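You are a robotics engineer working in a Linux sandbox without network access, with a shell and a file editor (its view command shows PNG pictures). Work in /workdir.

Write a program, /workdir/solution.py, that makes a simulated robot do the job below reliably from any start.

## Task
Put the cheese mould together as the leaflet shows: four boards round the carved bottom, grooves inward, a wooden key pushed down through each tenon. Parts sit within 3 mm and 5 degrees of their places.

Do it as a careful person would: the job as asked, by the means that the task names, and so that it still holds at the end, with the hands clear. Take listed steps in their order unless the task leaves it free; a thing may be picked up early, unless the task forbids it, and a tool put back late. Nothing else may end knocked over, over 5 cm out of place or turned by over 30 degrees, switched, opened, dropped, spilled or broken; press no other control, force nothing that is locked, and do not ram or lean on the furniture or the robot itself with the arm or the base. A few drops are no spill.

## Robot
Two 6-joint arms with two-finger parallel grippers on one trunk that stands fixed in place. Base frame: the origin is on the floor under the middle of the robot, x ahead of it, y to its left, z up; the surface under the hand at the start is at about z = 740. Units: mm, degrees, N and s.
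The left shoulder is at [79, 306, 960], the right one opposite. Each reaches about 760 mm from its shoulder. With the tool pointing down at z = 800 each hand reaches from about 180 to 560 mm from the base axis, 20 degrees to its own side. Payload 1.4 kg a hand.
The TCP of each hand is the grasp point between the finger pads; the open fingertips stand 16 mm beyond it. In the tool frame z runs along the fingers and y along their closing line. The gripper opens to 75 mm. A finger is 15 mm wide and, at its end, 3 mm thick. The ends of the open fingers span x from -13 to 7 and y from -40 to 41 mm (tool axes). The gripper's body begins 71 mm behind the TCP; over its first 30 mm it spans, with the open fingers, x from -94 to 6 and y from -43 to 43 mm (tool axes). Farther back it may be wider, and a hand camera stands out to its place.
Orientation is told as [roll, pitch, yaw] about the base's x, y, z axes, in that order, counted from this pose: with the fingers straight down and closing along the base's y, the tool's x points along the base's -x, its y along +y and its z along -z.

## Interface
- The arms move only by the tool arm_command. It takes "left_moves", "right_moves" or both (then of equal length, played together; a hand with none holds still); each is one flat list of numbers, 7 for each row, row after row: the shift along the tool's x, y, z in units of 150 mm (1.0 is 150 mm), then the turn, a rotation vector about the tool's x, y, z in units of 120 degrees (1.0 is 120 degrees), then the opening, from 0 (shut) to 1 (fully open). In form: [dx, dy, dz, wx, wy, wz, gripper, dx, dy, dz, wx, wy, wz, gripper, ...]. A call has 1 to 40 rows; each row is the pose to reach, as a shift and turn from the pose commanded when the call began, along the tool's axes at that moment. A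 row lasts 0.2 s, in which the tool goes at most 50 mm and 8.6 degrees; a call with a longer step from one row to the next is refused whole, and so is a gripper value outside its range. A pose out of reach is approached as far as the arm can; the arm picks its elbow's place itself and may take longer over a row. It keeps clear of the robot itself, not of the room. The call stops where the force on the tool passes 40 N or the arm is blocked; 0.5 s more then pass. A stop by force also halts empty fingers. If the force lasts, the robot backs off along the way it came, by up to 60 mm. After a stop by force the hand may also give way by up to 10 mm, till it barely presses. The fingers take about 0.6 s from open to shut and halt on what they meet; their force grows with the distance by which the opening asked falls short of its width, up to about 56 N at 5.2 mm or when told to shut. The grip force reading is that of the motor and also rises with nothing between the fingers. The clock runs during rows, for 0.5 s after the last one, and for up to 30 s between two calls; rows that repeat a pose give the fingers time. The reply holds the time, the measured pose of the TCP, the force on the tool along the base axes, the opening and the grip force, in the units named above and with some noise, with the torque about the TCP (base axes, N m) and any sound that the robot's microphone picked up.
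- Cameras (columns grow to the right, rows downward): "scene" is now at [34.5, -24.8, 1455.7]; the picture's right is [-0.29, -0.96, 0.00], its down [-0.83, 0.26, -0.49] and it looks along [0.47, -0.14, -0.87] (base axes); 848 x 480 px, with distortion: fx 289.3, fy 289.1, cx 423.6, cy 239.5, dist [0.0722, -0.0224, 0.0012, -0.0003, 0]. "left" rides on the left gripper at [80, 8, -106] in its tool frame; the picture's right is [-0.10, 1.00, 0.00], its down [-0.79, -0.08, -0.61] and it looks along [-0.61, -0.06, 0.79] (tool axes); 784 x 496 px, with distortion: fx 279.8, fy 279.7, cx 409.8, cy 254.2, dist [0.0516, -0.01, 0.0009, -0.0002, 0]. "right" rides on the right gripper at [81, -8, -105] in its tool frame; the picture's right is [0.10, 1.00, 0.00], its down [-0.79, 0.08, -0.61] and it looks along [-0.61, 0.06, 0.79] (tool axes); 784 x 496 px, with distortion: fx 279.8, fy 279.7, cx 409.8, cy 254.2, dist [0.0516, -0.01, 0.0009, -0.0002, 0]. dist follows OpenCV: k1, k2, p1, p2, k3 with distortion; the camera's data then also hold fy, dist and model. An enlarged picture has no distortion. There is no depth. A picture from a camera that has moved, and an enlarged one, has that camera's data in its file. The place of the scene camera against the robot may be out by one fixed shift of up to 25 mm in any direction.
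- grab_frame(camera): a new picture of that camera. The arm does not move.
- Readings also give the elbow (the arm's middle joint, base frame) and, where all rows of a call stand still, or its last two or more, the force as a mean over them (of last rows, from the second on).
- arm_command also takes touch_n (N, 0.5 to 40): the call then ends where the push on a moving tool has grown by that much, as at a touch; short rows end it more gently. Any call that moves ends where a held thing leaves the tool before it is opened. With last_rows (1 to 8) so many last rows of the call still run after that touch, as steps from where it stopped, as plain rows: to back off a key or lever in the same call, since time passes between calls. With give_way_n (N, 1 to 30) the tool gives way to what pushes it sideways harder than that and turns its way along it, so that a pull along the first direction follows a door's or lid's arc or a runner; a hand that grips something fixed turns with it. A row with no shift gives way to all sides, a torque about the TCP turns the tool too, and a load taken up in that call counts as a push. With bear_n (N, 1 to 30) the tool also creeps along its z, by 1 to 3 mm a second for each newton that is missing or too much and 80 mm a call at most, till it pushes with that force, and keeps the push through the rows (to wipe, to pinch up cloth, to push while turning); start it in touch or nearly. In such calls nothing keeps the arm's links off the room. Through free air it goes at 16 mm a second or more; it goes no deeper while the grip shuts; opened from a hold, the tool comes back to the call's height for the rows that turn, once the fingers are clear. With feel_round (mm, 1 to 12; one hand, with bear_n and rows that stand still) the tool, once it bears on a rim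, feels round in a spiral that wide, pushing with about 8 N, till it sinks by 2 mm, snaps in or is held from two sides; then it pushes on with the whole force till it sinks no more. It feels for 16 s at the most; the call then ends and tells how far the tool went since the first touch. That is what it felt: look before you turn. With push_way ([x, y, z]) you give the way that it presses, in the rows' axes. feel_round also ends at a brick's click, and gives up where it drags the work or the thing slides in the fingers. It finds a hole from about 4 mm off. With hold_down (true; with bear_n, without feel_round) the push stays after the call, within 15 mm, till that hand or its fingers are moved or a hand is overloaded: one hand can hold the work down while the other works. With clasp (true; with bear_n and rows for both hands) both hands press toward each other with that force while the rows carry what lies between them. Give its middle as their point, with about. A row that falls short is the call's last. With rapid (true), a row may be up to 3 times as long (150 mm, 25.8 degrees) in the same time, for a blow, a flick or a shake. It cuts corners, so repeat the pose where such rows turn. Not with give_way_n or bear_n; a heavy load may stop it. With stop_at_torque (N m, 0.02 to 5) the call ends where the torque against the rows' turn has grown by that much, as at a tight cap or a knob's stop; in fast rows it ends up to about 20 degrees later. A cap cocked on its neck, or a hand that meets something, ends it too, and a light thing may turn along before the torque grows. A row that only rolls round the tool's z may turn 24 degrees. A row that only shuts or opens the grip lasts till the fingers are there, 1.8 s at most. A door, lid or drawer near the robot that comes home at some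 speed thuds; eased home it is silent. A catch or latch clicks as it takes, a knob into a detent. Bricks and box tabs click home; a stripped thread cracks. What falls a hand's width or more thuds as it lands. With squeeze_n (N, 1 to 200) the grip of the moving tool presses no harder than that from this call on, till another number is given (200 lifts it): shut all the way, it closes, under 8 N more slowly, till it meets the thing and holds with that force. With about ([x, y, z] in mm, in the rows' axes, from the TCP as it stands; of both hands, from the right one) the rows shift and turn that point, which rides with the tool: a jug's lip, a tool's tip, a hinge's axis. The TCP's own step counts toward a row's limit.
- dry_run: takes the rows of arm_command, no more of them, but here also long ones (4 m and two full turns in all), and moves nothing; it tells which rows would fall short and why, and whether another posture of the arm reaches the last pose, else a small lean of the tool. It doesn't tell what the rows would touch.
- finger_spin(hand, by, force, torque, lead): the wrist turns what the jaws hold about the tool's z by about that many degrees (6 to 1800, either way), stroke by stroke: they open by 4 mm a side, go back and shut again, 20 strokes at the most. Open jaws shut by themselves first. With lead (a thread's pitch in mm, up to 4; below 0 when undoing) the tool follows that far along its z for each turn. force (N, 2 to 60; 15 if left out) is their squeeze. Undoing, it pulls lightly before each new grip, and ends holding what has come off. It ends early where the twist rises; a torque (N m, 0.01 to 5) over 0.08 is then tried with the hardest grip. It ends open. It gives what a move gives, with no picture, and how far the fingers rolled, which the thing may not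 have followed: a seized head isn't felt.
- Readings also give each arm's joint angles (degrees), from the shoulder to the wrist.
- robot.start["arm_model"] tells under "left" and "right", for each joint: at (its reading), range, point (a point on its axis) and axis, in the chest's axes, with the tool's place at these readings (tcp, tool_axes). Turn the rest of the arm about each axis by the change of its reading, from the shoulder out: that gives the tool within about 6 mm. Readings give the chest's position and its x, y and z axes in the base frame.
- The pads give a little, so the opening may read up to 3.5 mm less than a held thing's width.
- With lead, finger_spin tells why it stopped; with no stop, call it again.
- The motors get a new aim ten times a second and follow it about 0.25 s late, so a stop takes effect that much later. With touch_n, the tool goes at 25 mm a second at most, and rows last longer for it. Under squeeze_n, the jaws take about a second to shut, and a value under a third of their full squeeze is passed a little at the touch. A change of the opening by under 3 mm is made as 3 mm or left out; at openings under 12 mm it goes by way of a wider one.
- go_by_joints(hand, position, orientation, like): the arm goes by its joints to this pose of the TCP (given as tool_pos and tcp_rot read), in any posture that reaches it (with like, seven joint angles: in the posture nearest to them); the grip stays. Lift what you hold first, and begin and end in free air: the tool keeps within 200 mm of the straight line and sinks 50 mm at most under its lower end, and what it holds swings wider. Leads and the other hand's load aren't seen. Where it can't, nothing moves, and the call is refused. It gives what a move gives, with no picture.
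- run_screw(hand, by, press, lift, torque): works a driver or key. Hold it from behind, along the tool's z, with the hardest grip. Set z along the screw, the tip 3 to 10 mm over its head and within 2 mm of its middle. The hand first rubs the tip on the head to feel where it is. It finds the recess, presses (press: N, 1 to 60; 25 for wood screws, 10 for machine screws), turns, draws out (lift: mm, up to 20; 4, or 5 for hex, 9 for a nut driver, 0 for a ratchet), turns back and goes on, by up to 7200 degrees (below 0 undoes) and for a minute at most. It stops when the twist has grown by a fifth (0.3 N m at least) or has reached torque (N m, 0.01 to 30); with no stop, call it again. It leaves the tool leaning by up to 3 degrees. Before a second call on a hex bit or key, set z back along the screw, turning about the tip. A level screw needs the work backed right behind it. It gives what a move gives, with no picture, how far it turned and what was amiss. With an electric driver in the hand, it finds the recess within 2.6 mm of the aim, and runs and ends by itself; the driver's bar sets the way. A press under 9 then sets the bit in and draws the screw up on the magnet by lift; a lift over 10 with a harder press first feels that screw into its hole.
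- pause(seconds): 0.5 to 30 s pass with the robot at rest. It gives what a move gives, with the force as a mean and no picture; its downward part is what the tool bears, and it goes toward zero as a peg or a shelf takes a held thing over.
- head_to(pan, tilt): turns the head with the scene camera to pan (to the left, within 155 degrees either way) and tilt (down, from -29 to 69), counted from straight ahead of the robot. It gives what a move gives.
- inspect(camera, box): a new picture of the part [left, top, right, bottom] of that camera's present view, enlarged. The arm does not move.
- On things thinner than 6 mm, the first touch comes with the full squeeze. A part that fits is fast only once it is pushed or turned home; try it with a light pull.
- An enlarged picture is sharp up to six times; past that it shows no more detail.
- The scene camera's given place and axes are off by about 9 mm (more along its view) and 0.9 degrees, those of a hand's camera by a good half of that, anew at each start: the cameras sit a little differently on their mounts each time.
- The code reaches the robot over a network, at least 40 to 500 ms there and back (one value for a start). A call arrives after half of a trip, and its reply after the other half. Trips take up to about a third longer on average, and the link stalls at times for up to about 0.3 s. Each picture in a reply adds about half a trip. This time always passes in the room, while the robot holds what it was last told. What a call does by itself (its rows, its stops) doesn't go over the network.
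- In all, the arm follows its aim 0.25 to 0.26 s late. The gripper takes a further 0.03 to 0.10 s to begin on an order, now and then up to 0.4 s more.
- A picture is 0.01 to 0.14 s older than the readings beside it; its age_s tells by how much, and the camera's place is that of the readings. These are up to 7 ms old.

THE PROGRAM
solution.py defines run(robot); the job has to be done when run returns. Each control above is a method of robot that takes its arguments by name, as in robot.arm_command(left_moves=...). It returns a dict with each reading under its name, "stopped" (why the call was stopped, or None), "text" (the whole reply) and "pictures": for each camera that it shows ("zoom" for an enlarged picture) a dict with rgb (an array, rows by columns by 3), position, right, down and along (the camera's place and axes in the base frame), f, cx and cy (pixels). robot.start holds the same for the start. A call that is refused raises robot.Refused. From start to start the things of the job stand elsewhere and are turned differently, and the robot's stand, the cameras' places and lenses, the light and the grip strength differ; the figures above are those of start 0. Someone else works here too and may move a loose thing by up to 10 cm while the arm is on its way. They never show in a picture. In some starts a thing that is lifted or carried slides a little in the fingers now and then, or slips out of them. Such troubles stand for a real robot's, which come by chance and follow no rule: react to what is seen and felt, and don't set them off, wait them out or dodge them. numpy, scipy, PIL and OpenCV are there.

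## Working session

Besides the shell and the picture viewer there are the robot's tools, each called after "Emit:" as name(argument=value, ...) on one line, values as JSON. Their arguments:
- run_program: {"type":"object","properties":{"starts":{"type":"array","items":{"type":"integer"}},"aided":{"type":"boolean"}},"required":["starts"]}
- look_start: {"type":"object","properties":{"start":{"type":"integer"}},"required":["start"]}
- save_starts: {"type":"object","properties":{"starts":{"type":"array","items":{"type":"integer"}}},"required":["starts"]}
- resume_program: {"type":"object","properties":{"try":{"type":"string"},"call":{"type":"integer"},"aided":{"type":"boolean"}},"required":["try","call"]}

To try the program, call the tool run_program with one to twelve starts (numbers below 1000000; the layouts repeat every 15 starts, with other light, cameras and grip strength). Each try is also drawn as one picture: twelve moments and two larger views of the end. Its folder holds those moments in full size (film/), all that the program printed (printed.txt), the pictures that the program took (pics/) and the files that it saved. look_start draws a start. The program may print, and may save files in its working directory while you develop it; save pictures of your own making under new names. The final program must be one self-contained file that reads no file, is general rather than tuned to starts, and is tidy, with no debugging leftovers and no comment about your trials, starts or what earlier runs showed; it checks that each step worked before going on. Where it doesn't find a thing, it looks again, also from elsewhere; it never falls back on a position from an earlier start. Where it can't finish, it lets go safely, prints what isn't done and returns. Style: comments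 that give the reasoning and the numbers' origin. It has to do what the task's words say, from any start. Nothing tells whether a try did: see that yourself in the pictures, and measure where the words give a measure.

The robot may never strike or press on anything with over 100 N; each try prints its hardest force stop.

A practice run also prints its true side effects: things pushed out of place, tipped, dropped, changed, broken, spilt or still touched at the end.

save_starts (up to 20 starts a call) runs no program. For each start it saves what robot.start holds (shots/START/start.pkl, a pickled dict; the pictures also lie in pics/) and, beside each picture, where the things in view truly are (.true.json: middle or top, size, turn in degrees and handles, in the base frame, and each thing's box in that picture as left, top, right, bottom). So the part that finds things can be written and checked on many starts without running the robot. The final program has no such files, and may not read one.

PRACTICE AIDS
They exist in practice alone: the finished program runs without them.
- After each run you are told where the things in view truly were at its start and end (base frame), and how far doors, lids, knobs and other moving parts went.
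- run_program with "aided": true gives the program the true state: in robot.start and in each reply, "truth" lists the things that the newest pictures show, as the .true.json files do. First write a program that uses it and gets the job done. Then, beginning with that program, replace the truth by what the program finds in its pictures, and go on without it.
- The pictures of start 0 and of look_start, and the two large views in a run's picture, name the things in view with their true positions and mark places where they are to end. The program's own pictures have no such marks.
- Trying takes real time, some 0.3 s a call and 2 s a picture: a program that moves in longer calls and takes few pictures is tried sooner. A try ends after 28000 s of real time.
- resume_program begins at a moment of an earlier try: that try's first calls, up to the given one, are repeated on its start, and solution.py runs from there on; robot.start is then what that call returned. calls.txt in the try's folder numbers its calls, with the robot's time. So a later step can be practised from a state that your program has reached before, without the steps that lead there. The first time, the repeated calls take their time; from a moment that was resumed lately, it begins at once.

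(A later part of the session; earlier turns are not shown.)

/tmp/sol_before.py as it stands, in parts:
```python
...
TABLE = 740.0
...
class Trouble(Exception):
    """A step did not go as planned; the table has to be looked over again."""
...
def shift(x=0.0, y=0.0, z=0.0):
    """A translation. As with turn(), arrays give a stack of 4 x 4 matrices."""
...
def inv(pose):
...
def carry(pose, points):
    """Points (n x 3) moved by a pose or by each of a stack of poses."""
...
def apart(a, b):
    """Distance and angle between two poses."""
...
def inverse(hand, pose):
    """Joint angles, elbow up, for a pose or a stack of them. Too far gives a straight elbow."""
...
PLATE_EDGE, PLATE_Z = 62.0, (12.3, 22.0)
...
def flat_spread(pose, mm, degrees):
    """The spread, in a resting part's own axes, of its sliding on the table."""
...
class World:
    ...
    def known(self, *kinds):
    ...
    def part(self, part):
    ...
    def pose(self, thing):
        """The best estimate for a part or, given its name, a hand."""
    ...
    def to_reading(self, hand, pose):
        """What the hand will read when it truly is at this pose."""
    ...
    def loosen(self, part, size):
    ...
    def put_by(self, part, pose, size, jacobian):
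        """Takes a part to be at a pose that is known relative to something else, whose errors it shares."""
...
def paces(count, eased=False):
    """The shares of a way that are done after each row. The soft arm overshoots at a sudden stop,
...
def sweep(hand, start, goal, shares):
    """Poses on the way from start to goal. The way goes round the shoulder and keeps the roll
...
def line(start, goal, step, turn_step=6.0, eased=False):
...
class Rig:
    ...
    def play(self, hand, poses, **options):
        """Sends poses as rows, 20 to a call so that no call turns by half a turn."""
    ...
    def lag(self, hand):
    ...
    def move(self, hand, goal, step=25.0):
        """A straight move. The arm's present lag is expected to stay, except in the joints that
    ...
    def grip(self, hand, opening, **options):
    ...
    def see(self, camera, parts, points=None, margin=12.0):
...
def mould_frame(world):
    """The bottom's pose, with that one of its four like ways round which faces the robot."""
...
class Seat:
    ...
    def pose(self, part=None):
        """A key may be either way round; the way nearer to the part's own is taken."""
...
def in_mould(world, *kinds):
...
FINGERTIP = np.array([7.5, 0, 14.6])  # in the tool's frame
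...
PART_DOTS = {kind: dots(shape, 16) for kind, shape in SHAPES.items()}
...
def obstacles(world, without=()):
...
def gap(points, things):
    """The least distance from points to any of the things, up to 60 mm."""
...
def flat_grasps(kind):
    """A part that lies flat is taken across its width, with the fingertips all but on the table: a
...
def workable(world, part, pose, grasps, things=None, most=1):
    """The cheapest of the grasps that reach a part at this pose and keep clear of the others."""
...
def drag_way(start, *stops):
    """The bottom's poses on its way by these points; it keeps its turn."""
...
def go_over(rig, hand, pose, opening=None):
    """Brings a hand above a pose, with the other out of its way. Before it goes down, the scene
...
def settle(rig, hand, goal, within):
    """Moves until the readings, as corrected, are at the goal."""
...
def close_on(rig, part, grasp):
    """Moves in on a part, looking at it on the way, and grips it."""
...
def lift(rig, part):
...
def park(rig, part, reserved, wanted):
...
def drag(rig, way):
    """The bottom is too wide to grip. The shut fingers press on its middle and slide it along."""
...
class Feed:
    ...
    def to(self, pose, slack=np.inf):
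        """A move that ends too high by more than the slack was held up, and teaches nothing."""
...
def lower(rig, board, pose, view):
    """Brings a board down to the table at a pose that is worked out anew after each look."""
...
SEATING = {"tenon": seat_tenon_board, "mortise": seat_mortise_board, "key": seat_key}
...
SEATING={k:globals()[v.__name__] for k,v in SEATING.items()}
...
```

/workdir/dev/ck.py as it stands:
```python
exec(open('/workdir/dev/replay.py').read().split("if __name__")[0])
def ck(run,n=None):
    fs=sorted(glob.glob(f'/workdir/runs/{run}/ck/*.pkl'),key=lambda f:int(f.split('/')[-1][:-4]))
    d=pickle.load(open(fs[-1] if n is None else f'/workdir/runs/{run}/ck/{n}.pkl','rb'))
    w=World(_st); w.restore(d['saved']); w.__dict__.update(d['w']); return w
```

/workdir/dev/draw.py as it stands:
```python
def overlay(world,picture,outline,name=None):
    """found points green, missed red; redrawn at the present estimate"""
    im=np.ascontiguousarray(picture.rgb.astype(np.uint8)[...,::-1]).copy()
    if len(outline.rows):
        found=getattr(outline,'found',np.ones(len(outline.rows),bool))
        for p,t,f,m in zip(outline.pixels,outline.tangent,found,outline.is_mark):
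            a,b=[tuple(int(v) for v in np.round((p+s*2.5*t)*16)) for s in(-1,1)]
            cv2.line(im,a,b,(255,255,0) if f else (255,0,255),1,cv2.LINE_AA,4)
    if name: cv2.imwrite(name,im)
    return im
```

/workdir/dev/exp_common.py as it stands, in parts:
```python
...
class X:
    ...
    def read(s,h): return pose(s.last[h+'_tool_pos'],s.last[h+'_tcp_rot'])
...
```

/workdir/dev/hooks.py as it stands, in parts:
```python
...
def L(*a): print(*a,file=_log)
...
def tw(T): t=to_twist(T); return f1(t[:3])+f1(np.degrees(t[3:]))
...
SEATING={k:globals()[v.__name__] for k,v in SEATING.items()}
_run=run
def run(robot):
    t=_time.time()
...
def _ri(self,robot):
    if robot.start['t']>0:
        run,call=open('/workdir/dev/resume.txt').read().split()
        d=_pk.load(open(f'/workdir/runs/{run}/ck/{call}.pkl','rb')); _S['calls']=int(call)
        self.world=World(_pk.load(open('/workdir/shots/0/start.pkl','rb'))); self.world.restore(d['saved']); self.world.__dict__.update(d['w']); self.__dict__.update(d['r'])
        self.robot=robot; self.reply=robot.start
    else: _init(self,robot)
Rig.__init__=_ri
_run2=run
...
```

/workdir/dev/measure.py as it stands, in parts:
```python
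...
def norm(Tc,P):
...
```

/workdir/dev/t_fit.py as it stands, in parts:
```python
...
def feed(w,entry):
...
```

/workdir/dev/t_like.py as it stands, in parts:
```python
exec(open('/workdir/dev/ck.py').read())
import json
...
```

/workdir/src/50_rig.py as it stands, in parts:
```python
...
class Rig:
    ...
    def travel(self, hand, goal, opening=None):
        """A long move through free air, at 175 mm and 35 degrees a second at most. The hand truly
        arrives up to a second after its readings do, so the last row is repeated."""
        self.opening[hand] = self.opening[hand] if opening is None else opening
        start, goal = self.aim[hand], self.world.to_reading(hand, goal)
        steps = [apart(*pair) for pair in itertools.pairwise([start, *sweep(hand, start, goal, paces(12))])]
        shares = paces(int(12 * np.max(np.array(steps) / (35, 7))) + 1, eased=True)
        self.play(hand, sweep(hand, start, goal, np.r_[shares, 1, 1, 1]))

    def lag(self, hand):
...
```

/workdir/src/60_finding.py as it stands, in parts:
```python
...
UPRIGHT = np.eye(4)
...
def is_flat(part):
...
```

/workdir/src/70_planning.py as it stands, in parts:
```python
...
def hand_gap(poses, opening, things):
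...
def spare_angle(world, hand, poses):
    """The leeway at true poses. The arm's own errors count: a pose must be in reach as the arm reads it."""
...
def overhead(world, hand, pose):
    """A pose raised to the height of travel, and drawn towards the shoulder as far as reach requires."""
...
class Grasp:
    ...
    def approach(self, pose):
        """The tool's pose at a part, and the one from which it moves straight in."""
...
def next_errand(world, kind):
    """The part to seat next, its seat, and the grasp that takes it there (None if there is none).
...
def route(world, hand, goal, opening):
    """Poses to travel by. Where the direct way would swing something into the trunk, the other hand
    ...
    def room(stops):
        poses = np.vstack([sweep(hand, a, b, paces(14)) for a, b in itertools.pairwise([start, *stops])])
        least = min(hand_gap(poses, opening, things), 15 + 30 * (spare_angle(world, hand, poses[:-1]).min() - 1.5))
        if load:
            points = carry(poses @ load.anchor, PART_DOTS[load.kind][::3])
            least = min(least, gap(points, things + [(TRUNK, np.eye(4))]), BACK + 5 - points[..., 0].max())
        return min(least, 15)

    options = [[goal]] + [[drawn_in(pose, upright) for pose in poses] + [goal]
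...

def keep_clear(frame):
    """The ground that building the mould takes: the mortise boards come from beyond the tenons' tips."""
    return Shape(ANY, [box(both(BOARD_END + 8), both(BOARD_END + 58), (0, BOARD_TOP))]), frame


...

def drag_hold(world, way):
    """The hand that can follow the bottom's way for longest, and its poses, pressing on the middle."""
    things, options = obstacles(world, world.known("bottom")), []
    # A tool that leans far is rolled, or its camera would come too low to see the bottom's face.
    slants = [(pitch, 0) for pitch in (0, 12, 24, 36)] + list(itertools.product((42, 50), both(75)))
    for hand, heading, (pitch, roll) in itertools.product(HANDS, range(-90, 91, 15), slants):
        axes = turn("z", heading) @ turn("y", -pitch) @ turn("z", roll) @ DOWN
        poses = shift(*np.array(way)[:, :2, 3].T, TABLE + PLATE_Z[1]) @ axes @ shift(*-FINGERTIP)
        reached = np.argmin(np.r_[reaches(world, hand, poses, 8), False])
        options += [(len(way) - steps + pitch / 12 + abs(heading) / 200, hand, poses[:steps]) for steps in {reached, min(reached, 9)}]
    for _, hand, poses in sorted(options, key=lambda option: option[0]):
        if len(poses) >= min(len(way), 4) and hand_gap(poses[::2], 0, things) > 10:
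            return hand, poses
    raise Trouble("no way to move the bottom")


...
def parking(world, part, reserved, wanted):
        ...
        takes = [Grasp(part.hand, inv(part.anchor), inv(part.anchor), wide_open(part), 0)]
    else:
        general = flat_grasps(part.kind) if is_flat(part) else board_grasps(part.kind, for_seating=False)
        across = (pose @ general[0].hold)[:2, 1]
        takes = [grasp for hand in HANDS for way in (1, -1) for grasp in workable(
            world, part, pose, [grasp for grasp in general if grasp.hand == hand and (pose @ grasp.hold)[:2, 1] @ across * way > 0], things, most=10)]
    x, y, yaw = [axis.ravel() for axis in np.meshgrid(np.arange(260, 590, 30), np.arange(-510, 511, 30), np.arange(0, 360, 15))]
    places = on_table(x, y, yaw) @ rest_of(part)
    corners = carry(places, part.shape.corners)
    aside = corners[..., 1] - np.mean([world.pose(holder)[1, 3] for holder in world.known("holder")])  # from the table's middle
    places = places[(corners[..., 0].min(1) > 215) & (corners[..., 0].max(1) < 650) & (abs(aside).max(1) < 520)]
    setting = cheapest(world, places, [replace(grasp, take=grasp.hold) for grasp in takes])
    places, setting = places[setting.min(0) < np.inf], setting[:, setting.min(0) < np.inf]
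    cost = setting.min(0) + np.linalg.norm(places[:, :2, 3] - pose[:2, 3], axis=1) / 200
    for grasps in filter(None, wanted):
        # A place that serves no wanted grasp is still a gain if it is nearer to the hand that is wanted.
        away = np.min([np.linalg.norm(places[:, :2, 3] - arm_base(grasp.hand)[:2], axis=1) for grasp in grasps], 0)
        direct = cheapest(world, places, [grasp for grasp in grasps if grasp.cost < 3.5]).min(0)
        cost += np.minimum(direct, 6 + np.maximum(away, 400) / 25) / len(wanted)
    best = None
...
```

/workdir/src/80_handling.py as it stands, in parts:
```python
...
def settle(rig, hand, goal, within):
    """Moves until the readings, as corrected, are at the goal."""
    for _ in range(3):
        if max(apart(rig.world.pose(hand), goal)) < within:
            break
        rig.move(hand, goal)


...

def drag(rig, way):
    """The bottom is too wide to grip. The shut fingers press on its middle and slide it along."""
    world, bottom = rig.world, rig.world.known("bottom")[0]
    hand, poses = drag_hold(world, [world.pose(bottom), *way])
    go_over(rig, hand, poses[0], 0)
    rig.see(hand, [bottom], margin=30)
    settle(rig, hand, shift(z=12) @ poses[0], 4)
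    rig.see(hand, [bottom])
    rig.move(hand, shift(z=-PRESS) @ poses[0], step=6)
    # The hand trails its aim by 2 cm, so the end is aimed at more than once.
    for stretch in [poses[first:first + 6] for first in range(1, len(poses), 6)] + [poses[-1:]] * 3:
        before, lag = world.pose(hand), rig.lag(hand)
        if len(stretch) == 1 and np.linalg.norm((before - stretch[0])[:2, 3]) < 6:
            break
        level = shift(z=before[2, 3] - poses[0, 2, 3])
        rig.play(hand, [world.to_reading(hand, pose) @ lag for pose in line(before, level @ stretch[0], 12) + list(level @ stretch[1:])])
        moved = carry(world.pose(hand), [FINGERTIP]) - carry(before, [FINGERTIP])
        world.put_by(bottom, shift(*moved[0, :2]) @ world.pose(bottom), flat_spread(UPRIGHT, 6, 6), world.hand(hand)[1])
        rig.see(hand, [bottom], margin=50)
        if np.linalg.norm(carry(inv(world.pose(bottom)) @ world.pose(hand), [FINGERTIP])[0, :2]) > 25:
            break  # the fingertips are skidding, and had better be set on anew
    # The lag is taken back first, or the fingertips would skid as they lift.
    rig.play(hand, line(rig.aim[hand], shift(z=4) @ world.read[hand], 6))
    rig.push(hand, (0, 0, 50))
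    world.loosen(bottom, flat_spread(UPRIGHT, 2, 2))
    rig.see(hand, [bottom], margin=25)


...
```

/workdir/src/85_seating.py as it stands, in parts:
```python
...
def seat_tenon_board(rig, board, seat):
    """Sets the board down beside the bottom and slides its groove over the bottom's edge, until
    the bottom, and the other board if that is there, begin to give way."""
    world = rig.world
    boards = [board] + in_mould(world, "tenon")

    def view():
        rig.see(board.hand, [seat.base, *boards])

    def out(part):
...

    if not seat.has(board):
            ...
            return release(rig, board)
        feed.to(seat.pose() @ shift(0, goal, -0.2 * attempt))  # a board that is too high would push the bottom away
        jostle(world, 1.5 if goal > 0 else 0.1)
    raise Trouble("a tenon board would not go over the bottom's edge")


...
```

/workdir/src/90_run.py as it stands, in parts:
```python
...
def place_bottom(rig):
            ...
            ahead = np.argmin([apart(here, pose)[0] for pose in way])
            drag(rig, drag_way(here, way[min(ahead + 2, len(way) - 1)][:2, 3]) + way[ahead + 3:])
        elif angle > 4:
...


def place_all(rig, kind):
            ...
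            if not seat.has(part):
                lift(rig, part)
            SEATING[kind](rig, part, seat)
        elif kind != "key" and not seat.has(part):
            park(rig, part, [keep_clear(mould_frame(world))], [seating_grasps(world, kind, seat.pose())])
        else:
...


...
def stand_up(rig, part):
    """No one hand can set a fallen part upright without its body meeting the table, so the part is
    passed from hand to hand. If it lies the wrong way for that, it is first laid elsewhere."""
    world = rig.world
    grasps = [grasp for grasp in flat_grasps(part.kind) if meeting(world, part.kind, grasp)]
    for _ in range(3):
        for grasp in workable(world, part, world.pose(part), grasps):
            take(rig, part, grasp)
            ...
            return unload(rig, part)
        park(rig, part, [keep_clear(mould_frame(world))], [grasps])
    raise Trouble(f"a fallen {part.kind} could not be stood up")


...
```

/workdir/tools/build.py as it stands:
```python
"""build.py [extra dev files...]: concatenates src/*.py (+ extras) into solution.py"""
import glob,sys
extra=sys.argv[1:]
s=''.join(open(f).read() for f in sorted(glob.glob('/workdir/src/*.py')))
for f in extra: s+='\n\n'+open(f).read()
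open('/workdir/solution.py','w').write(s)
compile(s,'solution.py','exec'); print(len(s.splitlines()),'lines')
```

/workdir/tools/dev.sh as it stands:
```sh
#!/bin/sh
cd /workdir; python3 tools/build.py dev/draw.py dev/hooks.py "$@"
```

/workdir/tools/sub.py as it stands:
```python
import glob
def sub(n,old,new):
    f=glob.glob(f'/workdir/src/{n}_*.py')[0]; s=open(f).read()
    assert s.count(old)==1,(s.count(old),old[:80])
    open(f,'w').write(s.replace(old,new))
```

View /workdir/pics/s.png

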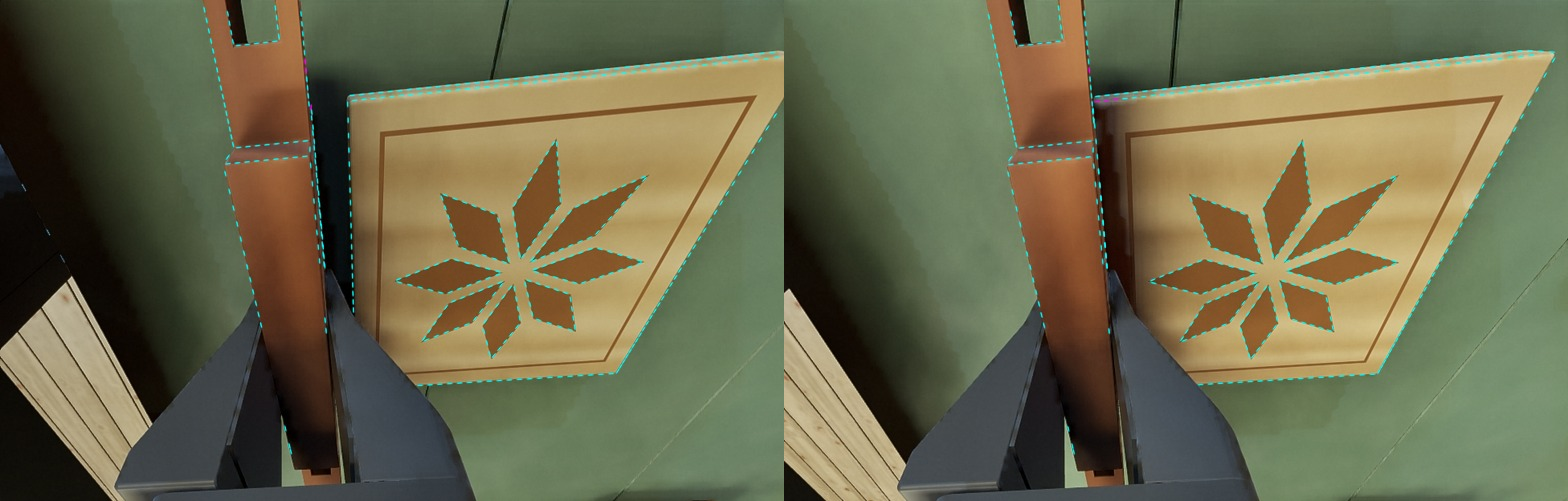

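```bash
cd /workdir; cat > dev/t_route.py <<'E'
exec(open('/workdir/dev/ck.py').read())
w=ck('029_start99',285); part=w.parts[4]
for b in in_mould(w,'mortise'): b.snug=True
p,seat,g=next_errand(w,'mortise'); hand=g.hand
goal=overhead(w,hand,g.approach(w.pose(p))[1])
w.read[hand]=shift(z=75)@w.read[hand]
start=w.pose(hand); print(inverse(hand,start),inverse(hand,goal))
src=open('/workdir/src/70_planning.py').read().replace("        return min(least, 15)\n","        print(len(stops),'%.0f'%least,'gap %.0f'%hand_gap(poses, opening, things),'spare %.1f'%spare_angle(world, hand, poses[:-1]).min())\n        return min(least, 15)\n")
exec(src)
st=route(w,hand,goal,g.opening)
for a,b in itertools.pairwise([start,*st]): print(inverse(hand,sweep(hand,a,b,paces(6))).round(0))
E
python3 dev/t_route.py; grep -B14 -A3 TROUBLE logs/029_start108.txt | cut -c1-150; grep -A30 TROUBLE logs/029_start108.txt | grep "b0" | head -5;  grep -A50 TROUBLE logs/029_start108.txt | grep -A2 DRAG
```

```text
[  7.28  48.85  56.97  73.42 -13.5   97.59] [ 27.38  54.75  41.88  77.13   3.2  -62.95]
1 -598 gap 59 spare -18.9
2 -598 gap 60 spare -18.9
2 -352 gap 60 spare -10.7
2 -598 gap 60 spare -18.9
2 -598 gap 60 spare -18.9
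3 60 gap 60 spare 5.8
[[  7.  44.  65.  71. -14.  97.]
 [  7.  39.  72.  69. -14.  97.]
 [  6.  34.  78.  67. -14.  96.]
 [  6.  30.  83.  66. -14.  96.]
 [  5.  26.  88.  65. -14.  95.]
 [  5.  22.  93.  65. -14.  95.]]
[[  7.  33.  76.  77. -10.  67.]
 [ 12.  41.  62.  85.  -4.  42.]
 [ 18.  43.  58.  86.   2.  18.]
 [ 23.  39.  64.  80.   5.  -7.]
 [ 27.  31.  76.  71.   6. -33.]
 [ 29.  23.  89.  62.   3. -61.]]
[[ 29.  27.  83.  63.   3. -62.]
 [ 28.  32.  77.  65.   3. -62.]
 [ 28.  37.  71.  66.   3. -62.]
 [ 28.  42.  63.  69.   3. -62.]
 [ 28.  48.  54.  72.   3. -63.]
 [ 27.  55.  42.  77.   3. -63.]]
  mv left 2 t108 [319.9 210.6 785.8] lag [-1.5 -0.1 0.7] F [-1.1 -0.6 2.3] w 37.6  
  mv left 4 t110 [308.8 216.5 830.5] lag [-1.4 0.1 -3.2] F [0.6 -0.5 -2.1] w 37.6  
  pic 62 left b0:0.88 m3:0.94 h5:0.77
DRAG
  mv left 4 t111 [307.3 217.7 906.7] lag [-2.8 1.2 -1.9] F [-3.8 0.7 -3.3] w 37.6  
  mv left 18 t116 [191.0 538.9 964.7] lag [1.0 -1.1 -0.4] F [1.2 0.7 -0.1] w 37.6  
  mv right 25 t122 [458.7 -121.6 906.5] lag [0.7 0.3 1.3] F [-1.1 -1.0 0.4] w 0.0  
  pic 63 scene b0:0.98 t1:0.88 t2:0.74 m3:0.93 h5:0.89 k7:0.86 k8:0.82
  pic 64 right b0:0.99 t1:0.93 t2:0.94 h5:0.80
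  mv right 8 t125 [487.2 -107.8 789.6] lag [-0.6 -0.3 2.0] F [-12.0 -4.4 0.4] w 0.0  
  pic 65 right b0:0.15 t1:0.85
  pic 65 right b0:0.15 t1:0.85
  pic 65 right b0:0.17 t1:0.85
  pic 65 right t1:0.85
TROUBLE a bottom is not where it was in drag
CHECKPOINT 100
SECURE
  mv right 2 t127 [484.4 -108.4 817.1] lag [-3.3 -0.3 -6.7] F [-4.0 -0.9 -1.2] w 0.0  
  pic 66 scene b0:0.11 t1:0.83 t2:0.92
  pic 66 scene b0:0.17 t1:0.83 t2:0.92
  pic 66 scene b0:0.15 t1:0.83 t2:0.92
  pic 78 scene b0:0.98 t1:0.96 h5:0.90 k7:0.84 k8:0.86
  pic 79 scene b0:0.97 m3:0.93 h5:0.89 k7:0.86 k8:0.82
DRAG
  mv right 28 t146 [490.9 -71.4 907.7] lag [-0.2 0.9 2.6] F [-2.4 -1.9 -0.5] w 0.0  
  pic 79 scene b0:0.97 m3:0.93 h5:0.89 k7:0.86 k8:0.82
```

```bash
cd /workdir; python3 - <<'E'
exec(open('/workdir/tools/sub.py').read())
# 1 travel along the planned (true) way
sub(50,'''        start, goal = self.aim[hand], self.world.to_reading(hand, goal)
        steps = [apart(*pair) for pair in itertools.pairwise([start, *sweep(hand, start, goal, paces(12))])]
        shares = paces(int(12 * np.max(np.array(steps) / (35, 7))) + 1, eased=True)
        self.play(hand, sweep(hand, start, goal, np.r_[shares, 1, 1, 1]))
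''','''        start = self.world.pose(hand) @ self.lag(hand)
        steps = [apart(*pair) for pair in itertools.pairwise([start, *sweep(hand, start, goal, paces(12))])]
        shares = paces(int(12 * np.max(np.array(steps) / (35, 7))) + 1, eased=True)
        self.play(hand, [self.world.to_reading(hand, pose) for pose in sweep(hand, start, goal, np.r_[shares, 1, 1, 1])])
''')
sub(70,'poses[:-1]).min() - 1.5))','poses[:-1]).min() - 2.5))')
# 2 settle
sub(80,'''    """Moves until the readings, as corrected, are at the goal."""
    for _ in range(3):
        if max(apart(rig.world.pose(hand), goal)) < within:
            break
        rig.move(hand, goal)
''','''    """Moves until the readings, as corrected, are at the goal. A small move straight to it would
    turn some joints back, and their friction would throw it farther off than it was; so the hand
    draws back a little and comes in as it did before."""
    for _ in range(3):
        distance, angle = apart(rig.world.pose(hand), goal)
        if max(distance, angle) < within:
            break
        if distance > 10:
            rig.move(hand, goal)
        else:
            aim = rig.world.to_reading(hand, goal) @ rig.lag(hand)
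            back = aim @ shift(z=-14)
            rig.play(hand, line(rig.aim[hand], back, 10) + line(back, aim, 10, eased=True))
''')
# 3 hold depth
sub(90,'''                lift(rig, part)
            SEATING''','''                lift(rig, part)
            if kind != "key" and carry(inv(part.anchor), [FINGERTIP])[0, 2] < PLATE_Z[1] + 3:
                raise Trouble("the fingertips would meet the bottom")
            SEATING''')
# 4 tenon board
sub(85,'''        feed.to(seat.pose() @ shift(0, goal, -0.2 * attempt))  # a board that is too high would push the bottom away
''','''        # A board that is too high only pushes the bottom away, so each try is aimed lower.
        feed.to(seat.pose() @ shift(0, goal, -min(0.2 * attempt ** 2, 4)))
''')
# 5 drag anything that lies
sub(70,'''def drag_hold(world, way):
    """The hand that can follow the bottom's way for longest, and its poses, pressing on the middle."""
    things, options = obstacles(world, world.known("bottom")), []
    # A tool that leans far is rolled, or its camera would come too low to see the bottom's face.
''','''def top_middle(part, pose):
    """The middle of the upper face of the bottom or of a fallen part, at a pose or a stack of them."""
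    half = np.ptp(part.shape.corners, axis=0).min() / 2
    return carry(pose, [part.shape.middle])[..., 0, :] + (0, 0, half)


def way_out(world, part):
    """A straight way to slide a fallen part, away from the others, to where a hand can grip it."""
    pose, things, grasps, options = world.pose(part), obstacles(world, [part]), flat_grasps(part.kind), []
    for bearing in np.radians(np.arange(0, 360, 30)):
        way = shift(*np.outer((np.cos(bearing), np.sin(bearing)), np.arange(1, 21) * 12)) @ pose
        points = carry(way, PART_DOTS[part.kind][::2])
        crowding = np.cumsum([max(8 - gap(each, things), 0) for each in points])
        for n in range(3, len(way), 4):
            if on_work_area(world, points[n]):
                cost = min([grasp.cost for grasp in workable(world, part, way[n], grasps, things)], default=10)
                options.append((crowding[n] / 4 + n / 8 + cost, way[:n + 1]))
    if not options:
        raise Trouble(f"no way to slide a {part.kind}")
    return min(options, key=lambda option: option[0])[1]


def drag_hold(world, part, way):
    """The hand that can follow a part's way for longest, and its poses, pressing on the middle."""
    things, options = obstacles(world, [part]), []
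    # A tool that leans far is rolled, or its camera would come too low to see the part's face.
''')
sub(70,'''        poses = shift(*np.array(way)[:, :2, 3].T, TABLE + PLATE_Z[1]) @ axes''','''        poses = shift(*top_middle(part, np.array(way)).T) @ axes''')
sub(70,'''    raise Trouble("no way to move the bottom")''','''    raise Trouble(f"no way to slide a {part.kind}")''')
sub(70,'''    corners = carry(places, part.shape.corners)
    aside = corners[..., 1] - np.mean([world.pose(holder)[1, 3] for holder in world.known("holder")])  # from the table's middle
    places = places[(corners[..., 0].min(1) > 215) & (corners[..., 0].max(1) < 650) & (abs(aside).max(1) < 520)]
''','''    places = places[on_work_area(world, carry(places, part.shape.corners))]
''')
sub(70,'''def keep_clear(frame):''','''def on_work_area(world, points):
    """Whether points are well away from the trunk, the things at the back and the table's ends.
    The holders stand evenly about the table's middle."""
    x, aside = points[..., 0], points[..., 1] - np.mean([world.pose(holder)[1, 3] for holder in world.known("holder")])
    return np.all((x > 215) & (x < 650) & (abs(aside) < 520), -1)


def keep_clear(frame):''')
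sub(80,'''def drag(rig, way):
    """The bottom is too wide to grip. The shut fingers press on its middle and slide it along."""
    world, bottom = rig.world, rig.world.known("bottom")[0]
    hand, poses = drag_hold(world, [world.pose(bottom), *way])
    go_over(rig, hand, poses[0], 0)
    rig.see(hand, [bottom], margin=30)
    settle(rig, hand, shift(z=12) @ poses[0], 4)
    rig.see(hand, [bottom])
''','''def drag(rig, part, way):
    """For the bottom, which is too wide to grip, and for what has fallen where it cannot be gripped:
    the shut fingers press on its middle and slide it along."""
    world = rig.world
    hand, poses = drag_hold(world, part, [world.pose(part), *way])
    go_over(rig, hand, poses[0], 0)
    for margin in (30, 12):
        rig.see(hand, [part], margin=margin)
        poses = shift(*top_middle(part, world.pose(part)) - carry(poses[0], [FINGERTIP])[0]) @ poses
        settle(rig, hand, shift(z=12) @ poses[0], 4)
''')
sub(80,'''        world.put_by(bottom, shift(*moved[0, :2]) @ world.pose(bottom), flat_spread(UPRIGHT, 6, 6), world.hand(hand)[1])
        rig.see(hand, [bottom], margin=50)
        if np.linalg.norm(carry(inv(world.pose(bottom)) @ world.pose(hand), [FINGERTIP])[0, :2]) > 25:
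''','''        world.put_by(part, shift(*moved[0, :2]) @ world.pose(part), flat_spread(part.anchor, 6, 6), world.hand(hand)[1])
        rig.see(hand, [part], margin=50)
        if np.linalg.norm(carry(world.pose(hand), [FINGERTIP]) - top_middle(part, world.pose(part))) > 25:
''')
sub(80,'''    world.loosen(bottom, flat_spread(UPRIGHT, 2, 2))
    rig.see(hand, [bottom], margin=25)
''','''    world.loosen(part, flat_spread(part.anchor, 2, 2))
    rig.see(hand, [part], margin=25)
''')
sub(90,'''            drag(rig, drag_way(here,''','''            drag(rig, world.known("bottom")[0], drag_way(here,''')
sub(90,'''passed from hand to hand. If it lies the wrong way for that, it is first laid elsewhere."""''','''passed from hand to hand. If it lies the wrong way for that, it is first laid or slid elsewhere."""''')
sub(90,'''    for _ in range(3):
        for grasp in workable(world, part, world.pose(part), grasps):''','''    for _ in range(5):
        for grasp in workable(world, part, world.pose(part), grasps):''')
sub(90,'''        park(rig, part, [keep_clear(mould_frame(world))], [grasps])
''','''        if workable(world, part, world.pose(part), flat_grasps(part.kind)):
            park(rig, part, [keep_clear(mould_frame(world))], [grasps])
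        else:
            drag(rig, part, way_out(world, part))
''')
E
sh tools/dev.sh; cat > dev/t_out.py <<'E'
exec(open('/workdir/dev/ck.py').read())
import time
for run in('029_start100','029_start105'):
    w=ck(run); p=[q for q in w.known('tenon') if is_flat(q)][0]; t=time.time()
    print(w.pose(p)[:3,3],workable(w,p,w.pose(p),flat_grasps('tenon')))
    way=way_out(w,p); print(top_middle(p,w.pose(p)),top_middle(p,way[-1]),time.time()-t)
    h,poses=drag_hold(w,p,[w.pose(p),*way]); print(h,len(poses),len(way),poses[0][:3,2],[ (g.hand,g.cost) for g in workable(w,p,way[-1],flat_grasps('tenon'),most=3)])
E
python3 dev/t_out.py; grep CHECKPOINT logs/029_start100.txt | head -8; grep CHECKPOINT logs/029_start105.txt | head -10
```

```text
2192 lines
[561.65 164.95 749.  ] []
[579.1  138.13 758.  ] [495.96 186.13 758.  ] 0.2044529914855957
left 9 8 [ 0.41  0.   -0.91] [('left', 1.0), ('left', 2.0), ('left', 3.0)]
[ 557.78 -105.52  749.  ] []
[582.24 -84.88 758.  ] [534.24 -84.88 758.  ] 0.1978154182434082
right 5 4 [ 0.39  0.11 -0.91] [('right', 0.0), ('right', 1.0), ('right', 1.0)]
CHECKPOINT 2
CHECKPOINT 102
CHECKPOINT 121
CHECKPOINT 136
CHECKPOINT 147
CHECKPOINT 158
CHECKPOINT 169
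CHECKPOINT 180
CHECKPOINT 2
CHECKPOINT 87
CHECKPOINT 121
CHECKPOINT 153
CHECKPOINT 171
CHECKPOINT 187
CHECKPOINT 198
CHECKPOINT 209
CHECKPOINT 220
CHECKPOINT 231
```

```bash
cd /workdir; python3 - <<'E'
s=open('dev/hooks.py').read()
s=s.replace("run,call=open('/workdir/dev/resume.txt').read().split()","run,call=[l.split() for l in open('/workdir/dev/resume.txt') if l.split()[0].split('_')[1]==_os.getcwd().split('_')[-1]][-1]")
s=s.replace("        self.robot=robot; self.reply=robot.start\n","        self.robot=robot; self.reply=robot.start\n        for b in (in_mould(self.world,'mortise') if self.world.known('bottom') else []): b.snug=True\n")
s=s.replace("_run=run\n","_co=close_on\ndef close_on(rig,part,grasp): _co(rig,part,grasp); L('  >> held off',tw(part.anchor@grasp.hold))\n_run=run\n")
open('dev/hooks.py','w').write(s)
E
printf "029_start100 136\n029_start105 187\n" > dev/resume.txt; sh tools/dev.sh
```

```text
2195 lines
```

Emit:
resume_program(try="029_start100", call=136)

```text
start 100: the program ran to its end; ended at 903 s after 571 calls; force stops 0; side effects: none; picture: runs/030_start100/film.png
truly, at the start (base frame, mm): carved mould bottom middle [396.0, 53.0, 751.0], turned 32.0 degrees; tenon board middle [596.0, 188.0, 772.0], turned -170.0 degrees; mortise board middle [353.0, 318.0, 772.0], turned 76.0 degrees; tenon board middle [607.0, 47.0, 772.0], turned -5.0 degrees; mortise board middle [488.0, -211.0, 772.0], turned -165.0 degrees; wooden key middle [502.0, 295.0, 773.0], turned -90.0 degrees; wooden key middle [562.0, 295.0, 773.0], turned -90.0 degrees; wooden key middle [502.0, -295.0, 773.0], turned -90.0 degrees; wooden key middle [562.0, -295.0, 773.0], turned -90.0 degrees
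truly, at the end (base frame, mm): carved mould bottom middle [351.0, 6.0, 751.0], turned 1.0 degrees; tenon board middle [284.0, 5.0, 772.0], turned -89.0 degrees; mortise board middle [349.0, 73.0, 772.0], turned -180.0 degrees; tenon board middle [418.0, 6.0, 772.0], turned 91.0 degrees; mortise board middle [352.0, -62.0, 772.0], turned 0.0 degrees; wooden key middle [416.0, 88.0, 794.0], turned -179.0 degrees; wooden key middle [282.0, 87.0, 794.0], turned -179.0 degrees; wooden key middle [420.0, -74.0, 794.0], turned -179.0 degrees; wooden key middle [285.0, -75.0, 794.0], turned -179.0 degrees
in lift pic 216: Looking again: the right arm stopped: stopped in row 4 (right hand): the held thing left the tool; the commanded pose is now the measured one.
The mould is together.
real 855 s, 258 pictures
```

Emit:
resume_program(try="029_start105", call=187)

```text
start 105: the program ran to its end; ended at 3298 s after 2703 calls; force stops 0; side effects: none; picture: runs/031_start105/film.png
truly, at the start (base frame, mm): carved mould bottom middle [509.0, -181.0, 751.0], turned -113.0 degrees; tenon board middle [634.0, 181.0, 772.0], turned -130.0 degrees; mortise board middle [302.0, 206.0, 772.0], turned 133.0 degrees; tenon board middle [319.0, -359.0, 772.0], turned 143.0 degrees; mortise board middle [615.0, -516.0, 772.0], turned -99.0 degrees; wooden key middle [452.0, 145.0, 773.0], turned -90.0 degrees; wooden key middle [512.0, 145.0, 773.0], turned -90.0 degrees; wooden key middle [452.0, -445.0, 773.0], turned -90.0 degrees; wooden key middle [512.0, -445.0, 773.0], turned -90.0 degrees
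truly, at the end (base frame, mm): carved mould bottom middle [348.0, -59.0, 751.0], turned -92.0 degrees; tenon board middle [414.0, -62.0, 772.0], turned 88.0 degrees; mortise board middle [350.0, 9.0, 772.0], turned 177.0 degrees; tenon board middle [280.0, -55.0, 772.0], turned -93.0 degrees; mortise board middle [345.0, -126.0, 772.0], turned -3.0 degrees; wooden key middle [417.0, 19.0, 794.0], turned 178.0 degrees; wooden key middle [283.0, 26.0, 794.0], turned 178.0 degrees; wooden key middle [411.0, -143.0, 794.0], turned 176.0 degrees; wooden key middle [277.0, -136.0, 794.0], turned 178.0 degrees
Looking again: a tenon would not stay in its seat.
Looking again: a tenon would not stay in its seat.
Looking again: a tenon would not stay in its seat.
in set_down pic 450: Looking again: the left arm stopped: stopped in row 1 (left hand): the held thing left the tool; the commanded pose is now the measured one.
Looking again: a tenon would not stay in its seat.
in lift pic 607: Looking again: the left arm stopped: stopped in row 4 (left hand): the held thing left the tool; the commanded pose is now the measured one.
Looking again: a tenon would not stay in its seat.
Looking again: a tenon would not stay in its seat.
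Looking again: a tenon would not stay in its seat.
in set_down pic 1007: Looking again: the left arm stopped: stopped in row 4 (left hand): the held thing left the tool; the commanded pose is now the measured one.
The mould is together.
real 3711 s, 1197 pictures
```

```bash
cd /workdir; for d in runs/03[01]*; do cp $d/log.txt logs/$(basename $d).txt; done; grep -E "^(TAKE|RELEASE|DRAG|STAND|HAND_|SEAT|CHECK)" logs/031_start105.txt | head -48 | tr '\n' ';' | sed 's/;CHECK/\nCHECK/g' | cut -c1-220; grep "held off" logs/031_start105.txt logs/030_start100.txt | awk -F'held off' '{print $2}' | head -24 | paste - - -
```

```text
CHECKPOINT 189;STAND_UP tenon1@[558.0 -105.6 749.0];DRAG tenon1@[558.0 -105.6 749.0]
CHECKPOINT 214;TAKE tenon1@[512.0 -105.4 749.0] right c0.0 o75;RELEASE tenon1@[499.4 -211.1 749.6]
CHECKPOINT 242;TAKE tenon1@[498.5 -210.4 749.0] right c0.0 o75;HAND_OVER tenon1@[493.5 -210.4 784.3] left c0.0 o40;RELEASE tenon1@[559.9 270.5 742.5]
CHECKPOINT 291;TAKE tenon1@[559.8 270.5 740.0] left c0.2 o38;RELEASE tenon1@[379.4 270.9 739.9]
CHECKPOINT 321;TAKE tenon1@[378.7 269.7 740.0] left c0.2 o38;RELEASE tenon1@[380.4 270.1 745.0]
CHECKPOINT 346;TAKE tenon1@[381.2 269.4 740.0] left c0.2 o38;RELEASE tenon1@[380.1 270.6 740.5]
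CHECKPOINT 370;TAKE tenon1@[380.0 270.0 740.0] left c0.2 o38;RELEASE tenon1@[380.8 270.2 745.1]
CHECKPOINT 395;TAKE tenon1@[380.6 269.7 740.0] left c0.2 o38;RELEASE tenon1@[380.9 270.4 740.3]
CHECKPOINT 419;TAKE tenon1@[380.2 270.0 740.0] left c0.2 o38;RELEASE tenon1@[380.5 270.5 740.0]
CHECKPOINT 444;TAKE tenon1@[380.4 270.2 740.0] left c0.2 o38;RELEASE tenon1@[382.1 271.1 739.7]
CHECKPOINT 468;TAKE tenon1@[381.8 270.1 740.0] left c0.2 o38;RELEASE tenon1@[380.5 270.4 740.1]
CHECKPOINT 492;TAKE tenon1@[380.0 269.7 740.0] left c0.2 o38;RELEASE tenon1@[380.3 269.8 740.0]
CHECKPOINT 516;TAKE tenon1@[380.0 268.9 740.0] left c0.2 o38;RELEASE tenon1@[380.7 270.7 740.1]
CHECKPOINT 540
CHECKPOINT 553;TAKE tenon1@[380.6 270.1 740.0] left c0.2 o38;RELEASE tenon1@[380.8 269.6 740.4]
CHECKPOINT 576;TAKE tenon1@[380.5 269.5 740.0] left c0.2 o38;RELEASE tenon1@[380.6 270.1 740.3]
CHECKPOINT 600;
 [0.3 0.0 0.7][0.0 0.1 0.0]	 [0.3 0.0 -0.3][0.0 -0.3 0.0]	 [-0.7 -0.0 0.4][0.0 -0.2 0.0]
 [-0.1 0.0 -0.1][0.0 0.0 0.0]	 [-1.1 0.0 -0.4][0.0 0.0 0.0]	 [0.3 0.0 0.9][0.0 0.1 0.0]
 [-0.4 0.0 -1.5][0.0 0.1 0.0]	 [-0.8 0.0 -0.7][0.0 0.2 0.0]	 [0.4 0.0 -1.3][0.0 0.1 0.0]
 [-0.6 0.0 -0.8][0.0 -0.1 0.0]	 [0.7 0.0 -0.3][0.0 -0.1 0.0]	 [0.0 0.0 -1.4][0.0 0.2 0.0]
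 [-0.8 0.0 -1.1][0.0 -0.1 0.0]	 [0.5 0.0 -0.5][0.0 0.1 0.0]	 [-0.4 0.0 -1.1][0.0 -0.0 0.0]
 [0.7 0.0 0.6][0.0 0.0 0.0]	 [-0.3 0.0 -1.4][0.0 -0.2 0.0]	 [-0.0 0.0 -0.8][0.0 -0.4 0.0]
 [-0.6 0.0 -0.6][0.0 -0.6 0.0]	 [0.7 0.0 -0.1][0.0 0.1 0.0]	 [0.2 0.0 -0.6][0.0 0.2 0.0]
 [-0.3 0.0 -1.2][0.0 0.1 0.0]	 [-0.6 0.0 -0.8][0.0 -0.1 0.0]	 [1.0 0.0 0.0][0.0 0.3 0.0]
```

```bash
cd /workdir; ls; ls src dev tools backup logs; wc -l src/*; cp -r src backup/src_031
```

```text
backup
dev
logs
pics
runs
shots
solution.py
src
start0
tools
backup:
src_026
src_029

dev:
a_lag.py
a_lag2.py
ba0.pkl
ba1.pkl
ck.py
draw.py
exp_common.py
exp_lag.py
exp_search.py
exp_survey.py
hooks.py
lib.py
measure.py
plot.py
replay.py
resume.txt
sil.py
t_agree.py
t_agree2.py
t_find.py
t_fit.py
t_like.py
t_out.py
t_plan.py
t_route.py
t_stray.py
t_trunk.py
t_views.py

logs:
029_start100.txt
029_start102.txt
029_start103.txt
029_start104.txt
029_start105.txt
029_start106.txt
029_start107.txt
029_start108.txt
029_start109.txt
029_start110.txt
029_start111.txt
029_start99.txt
030_start100.txt
031_start105.txt

src:
10_geometry.py
20_shapes.py
30_world.py
40_seeing.py
50_rig.py
55_mould.py
60_finding.py
70_planning.py
80_handling.py
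85_seating.py
90_run.py

tools:
build.py
dev.sh
sheet.py
steps.sh
sub.py
   141 src/10_geometry.py
   167 src/20_shapes.py
   188 src/30_world.py
   264 src/40_seeing.py
   160 src/50_rig.py
    76 src/55_mould.py
   121 src/60_finding.py
   372 src/70_planning.py
   203 src/80_handling.py
   199 src/85_seating.py
   201 src/90_run.py
  2092 total
```

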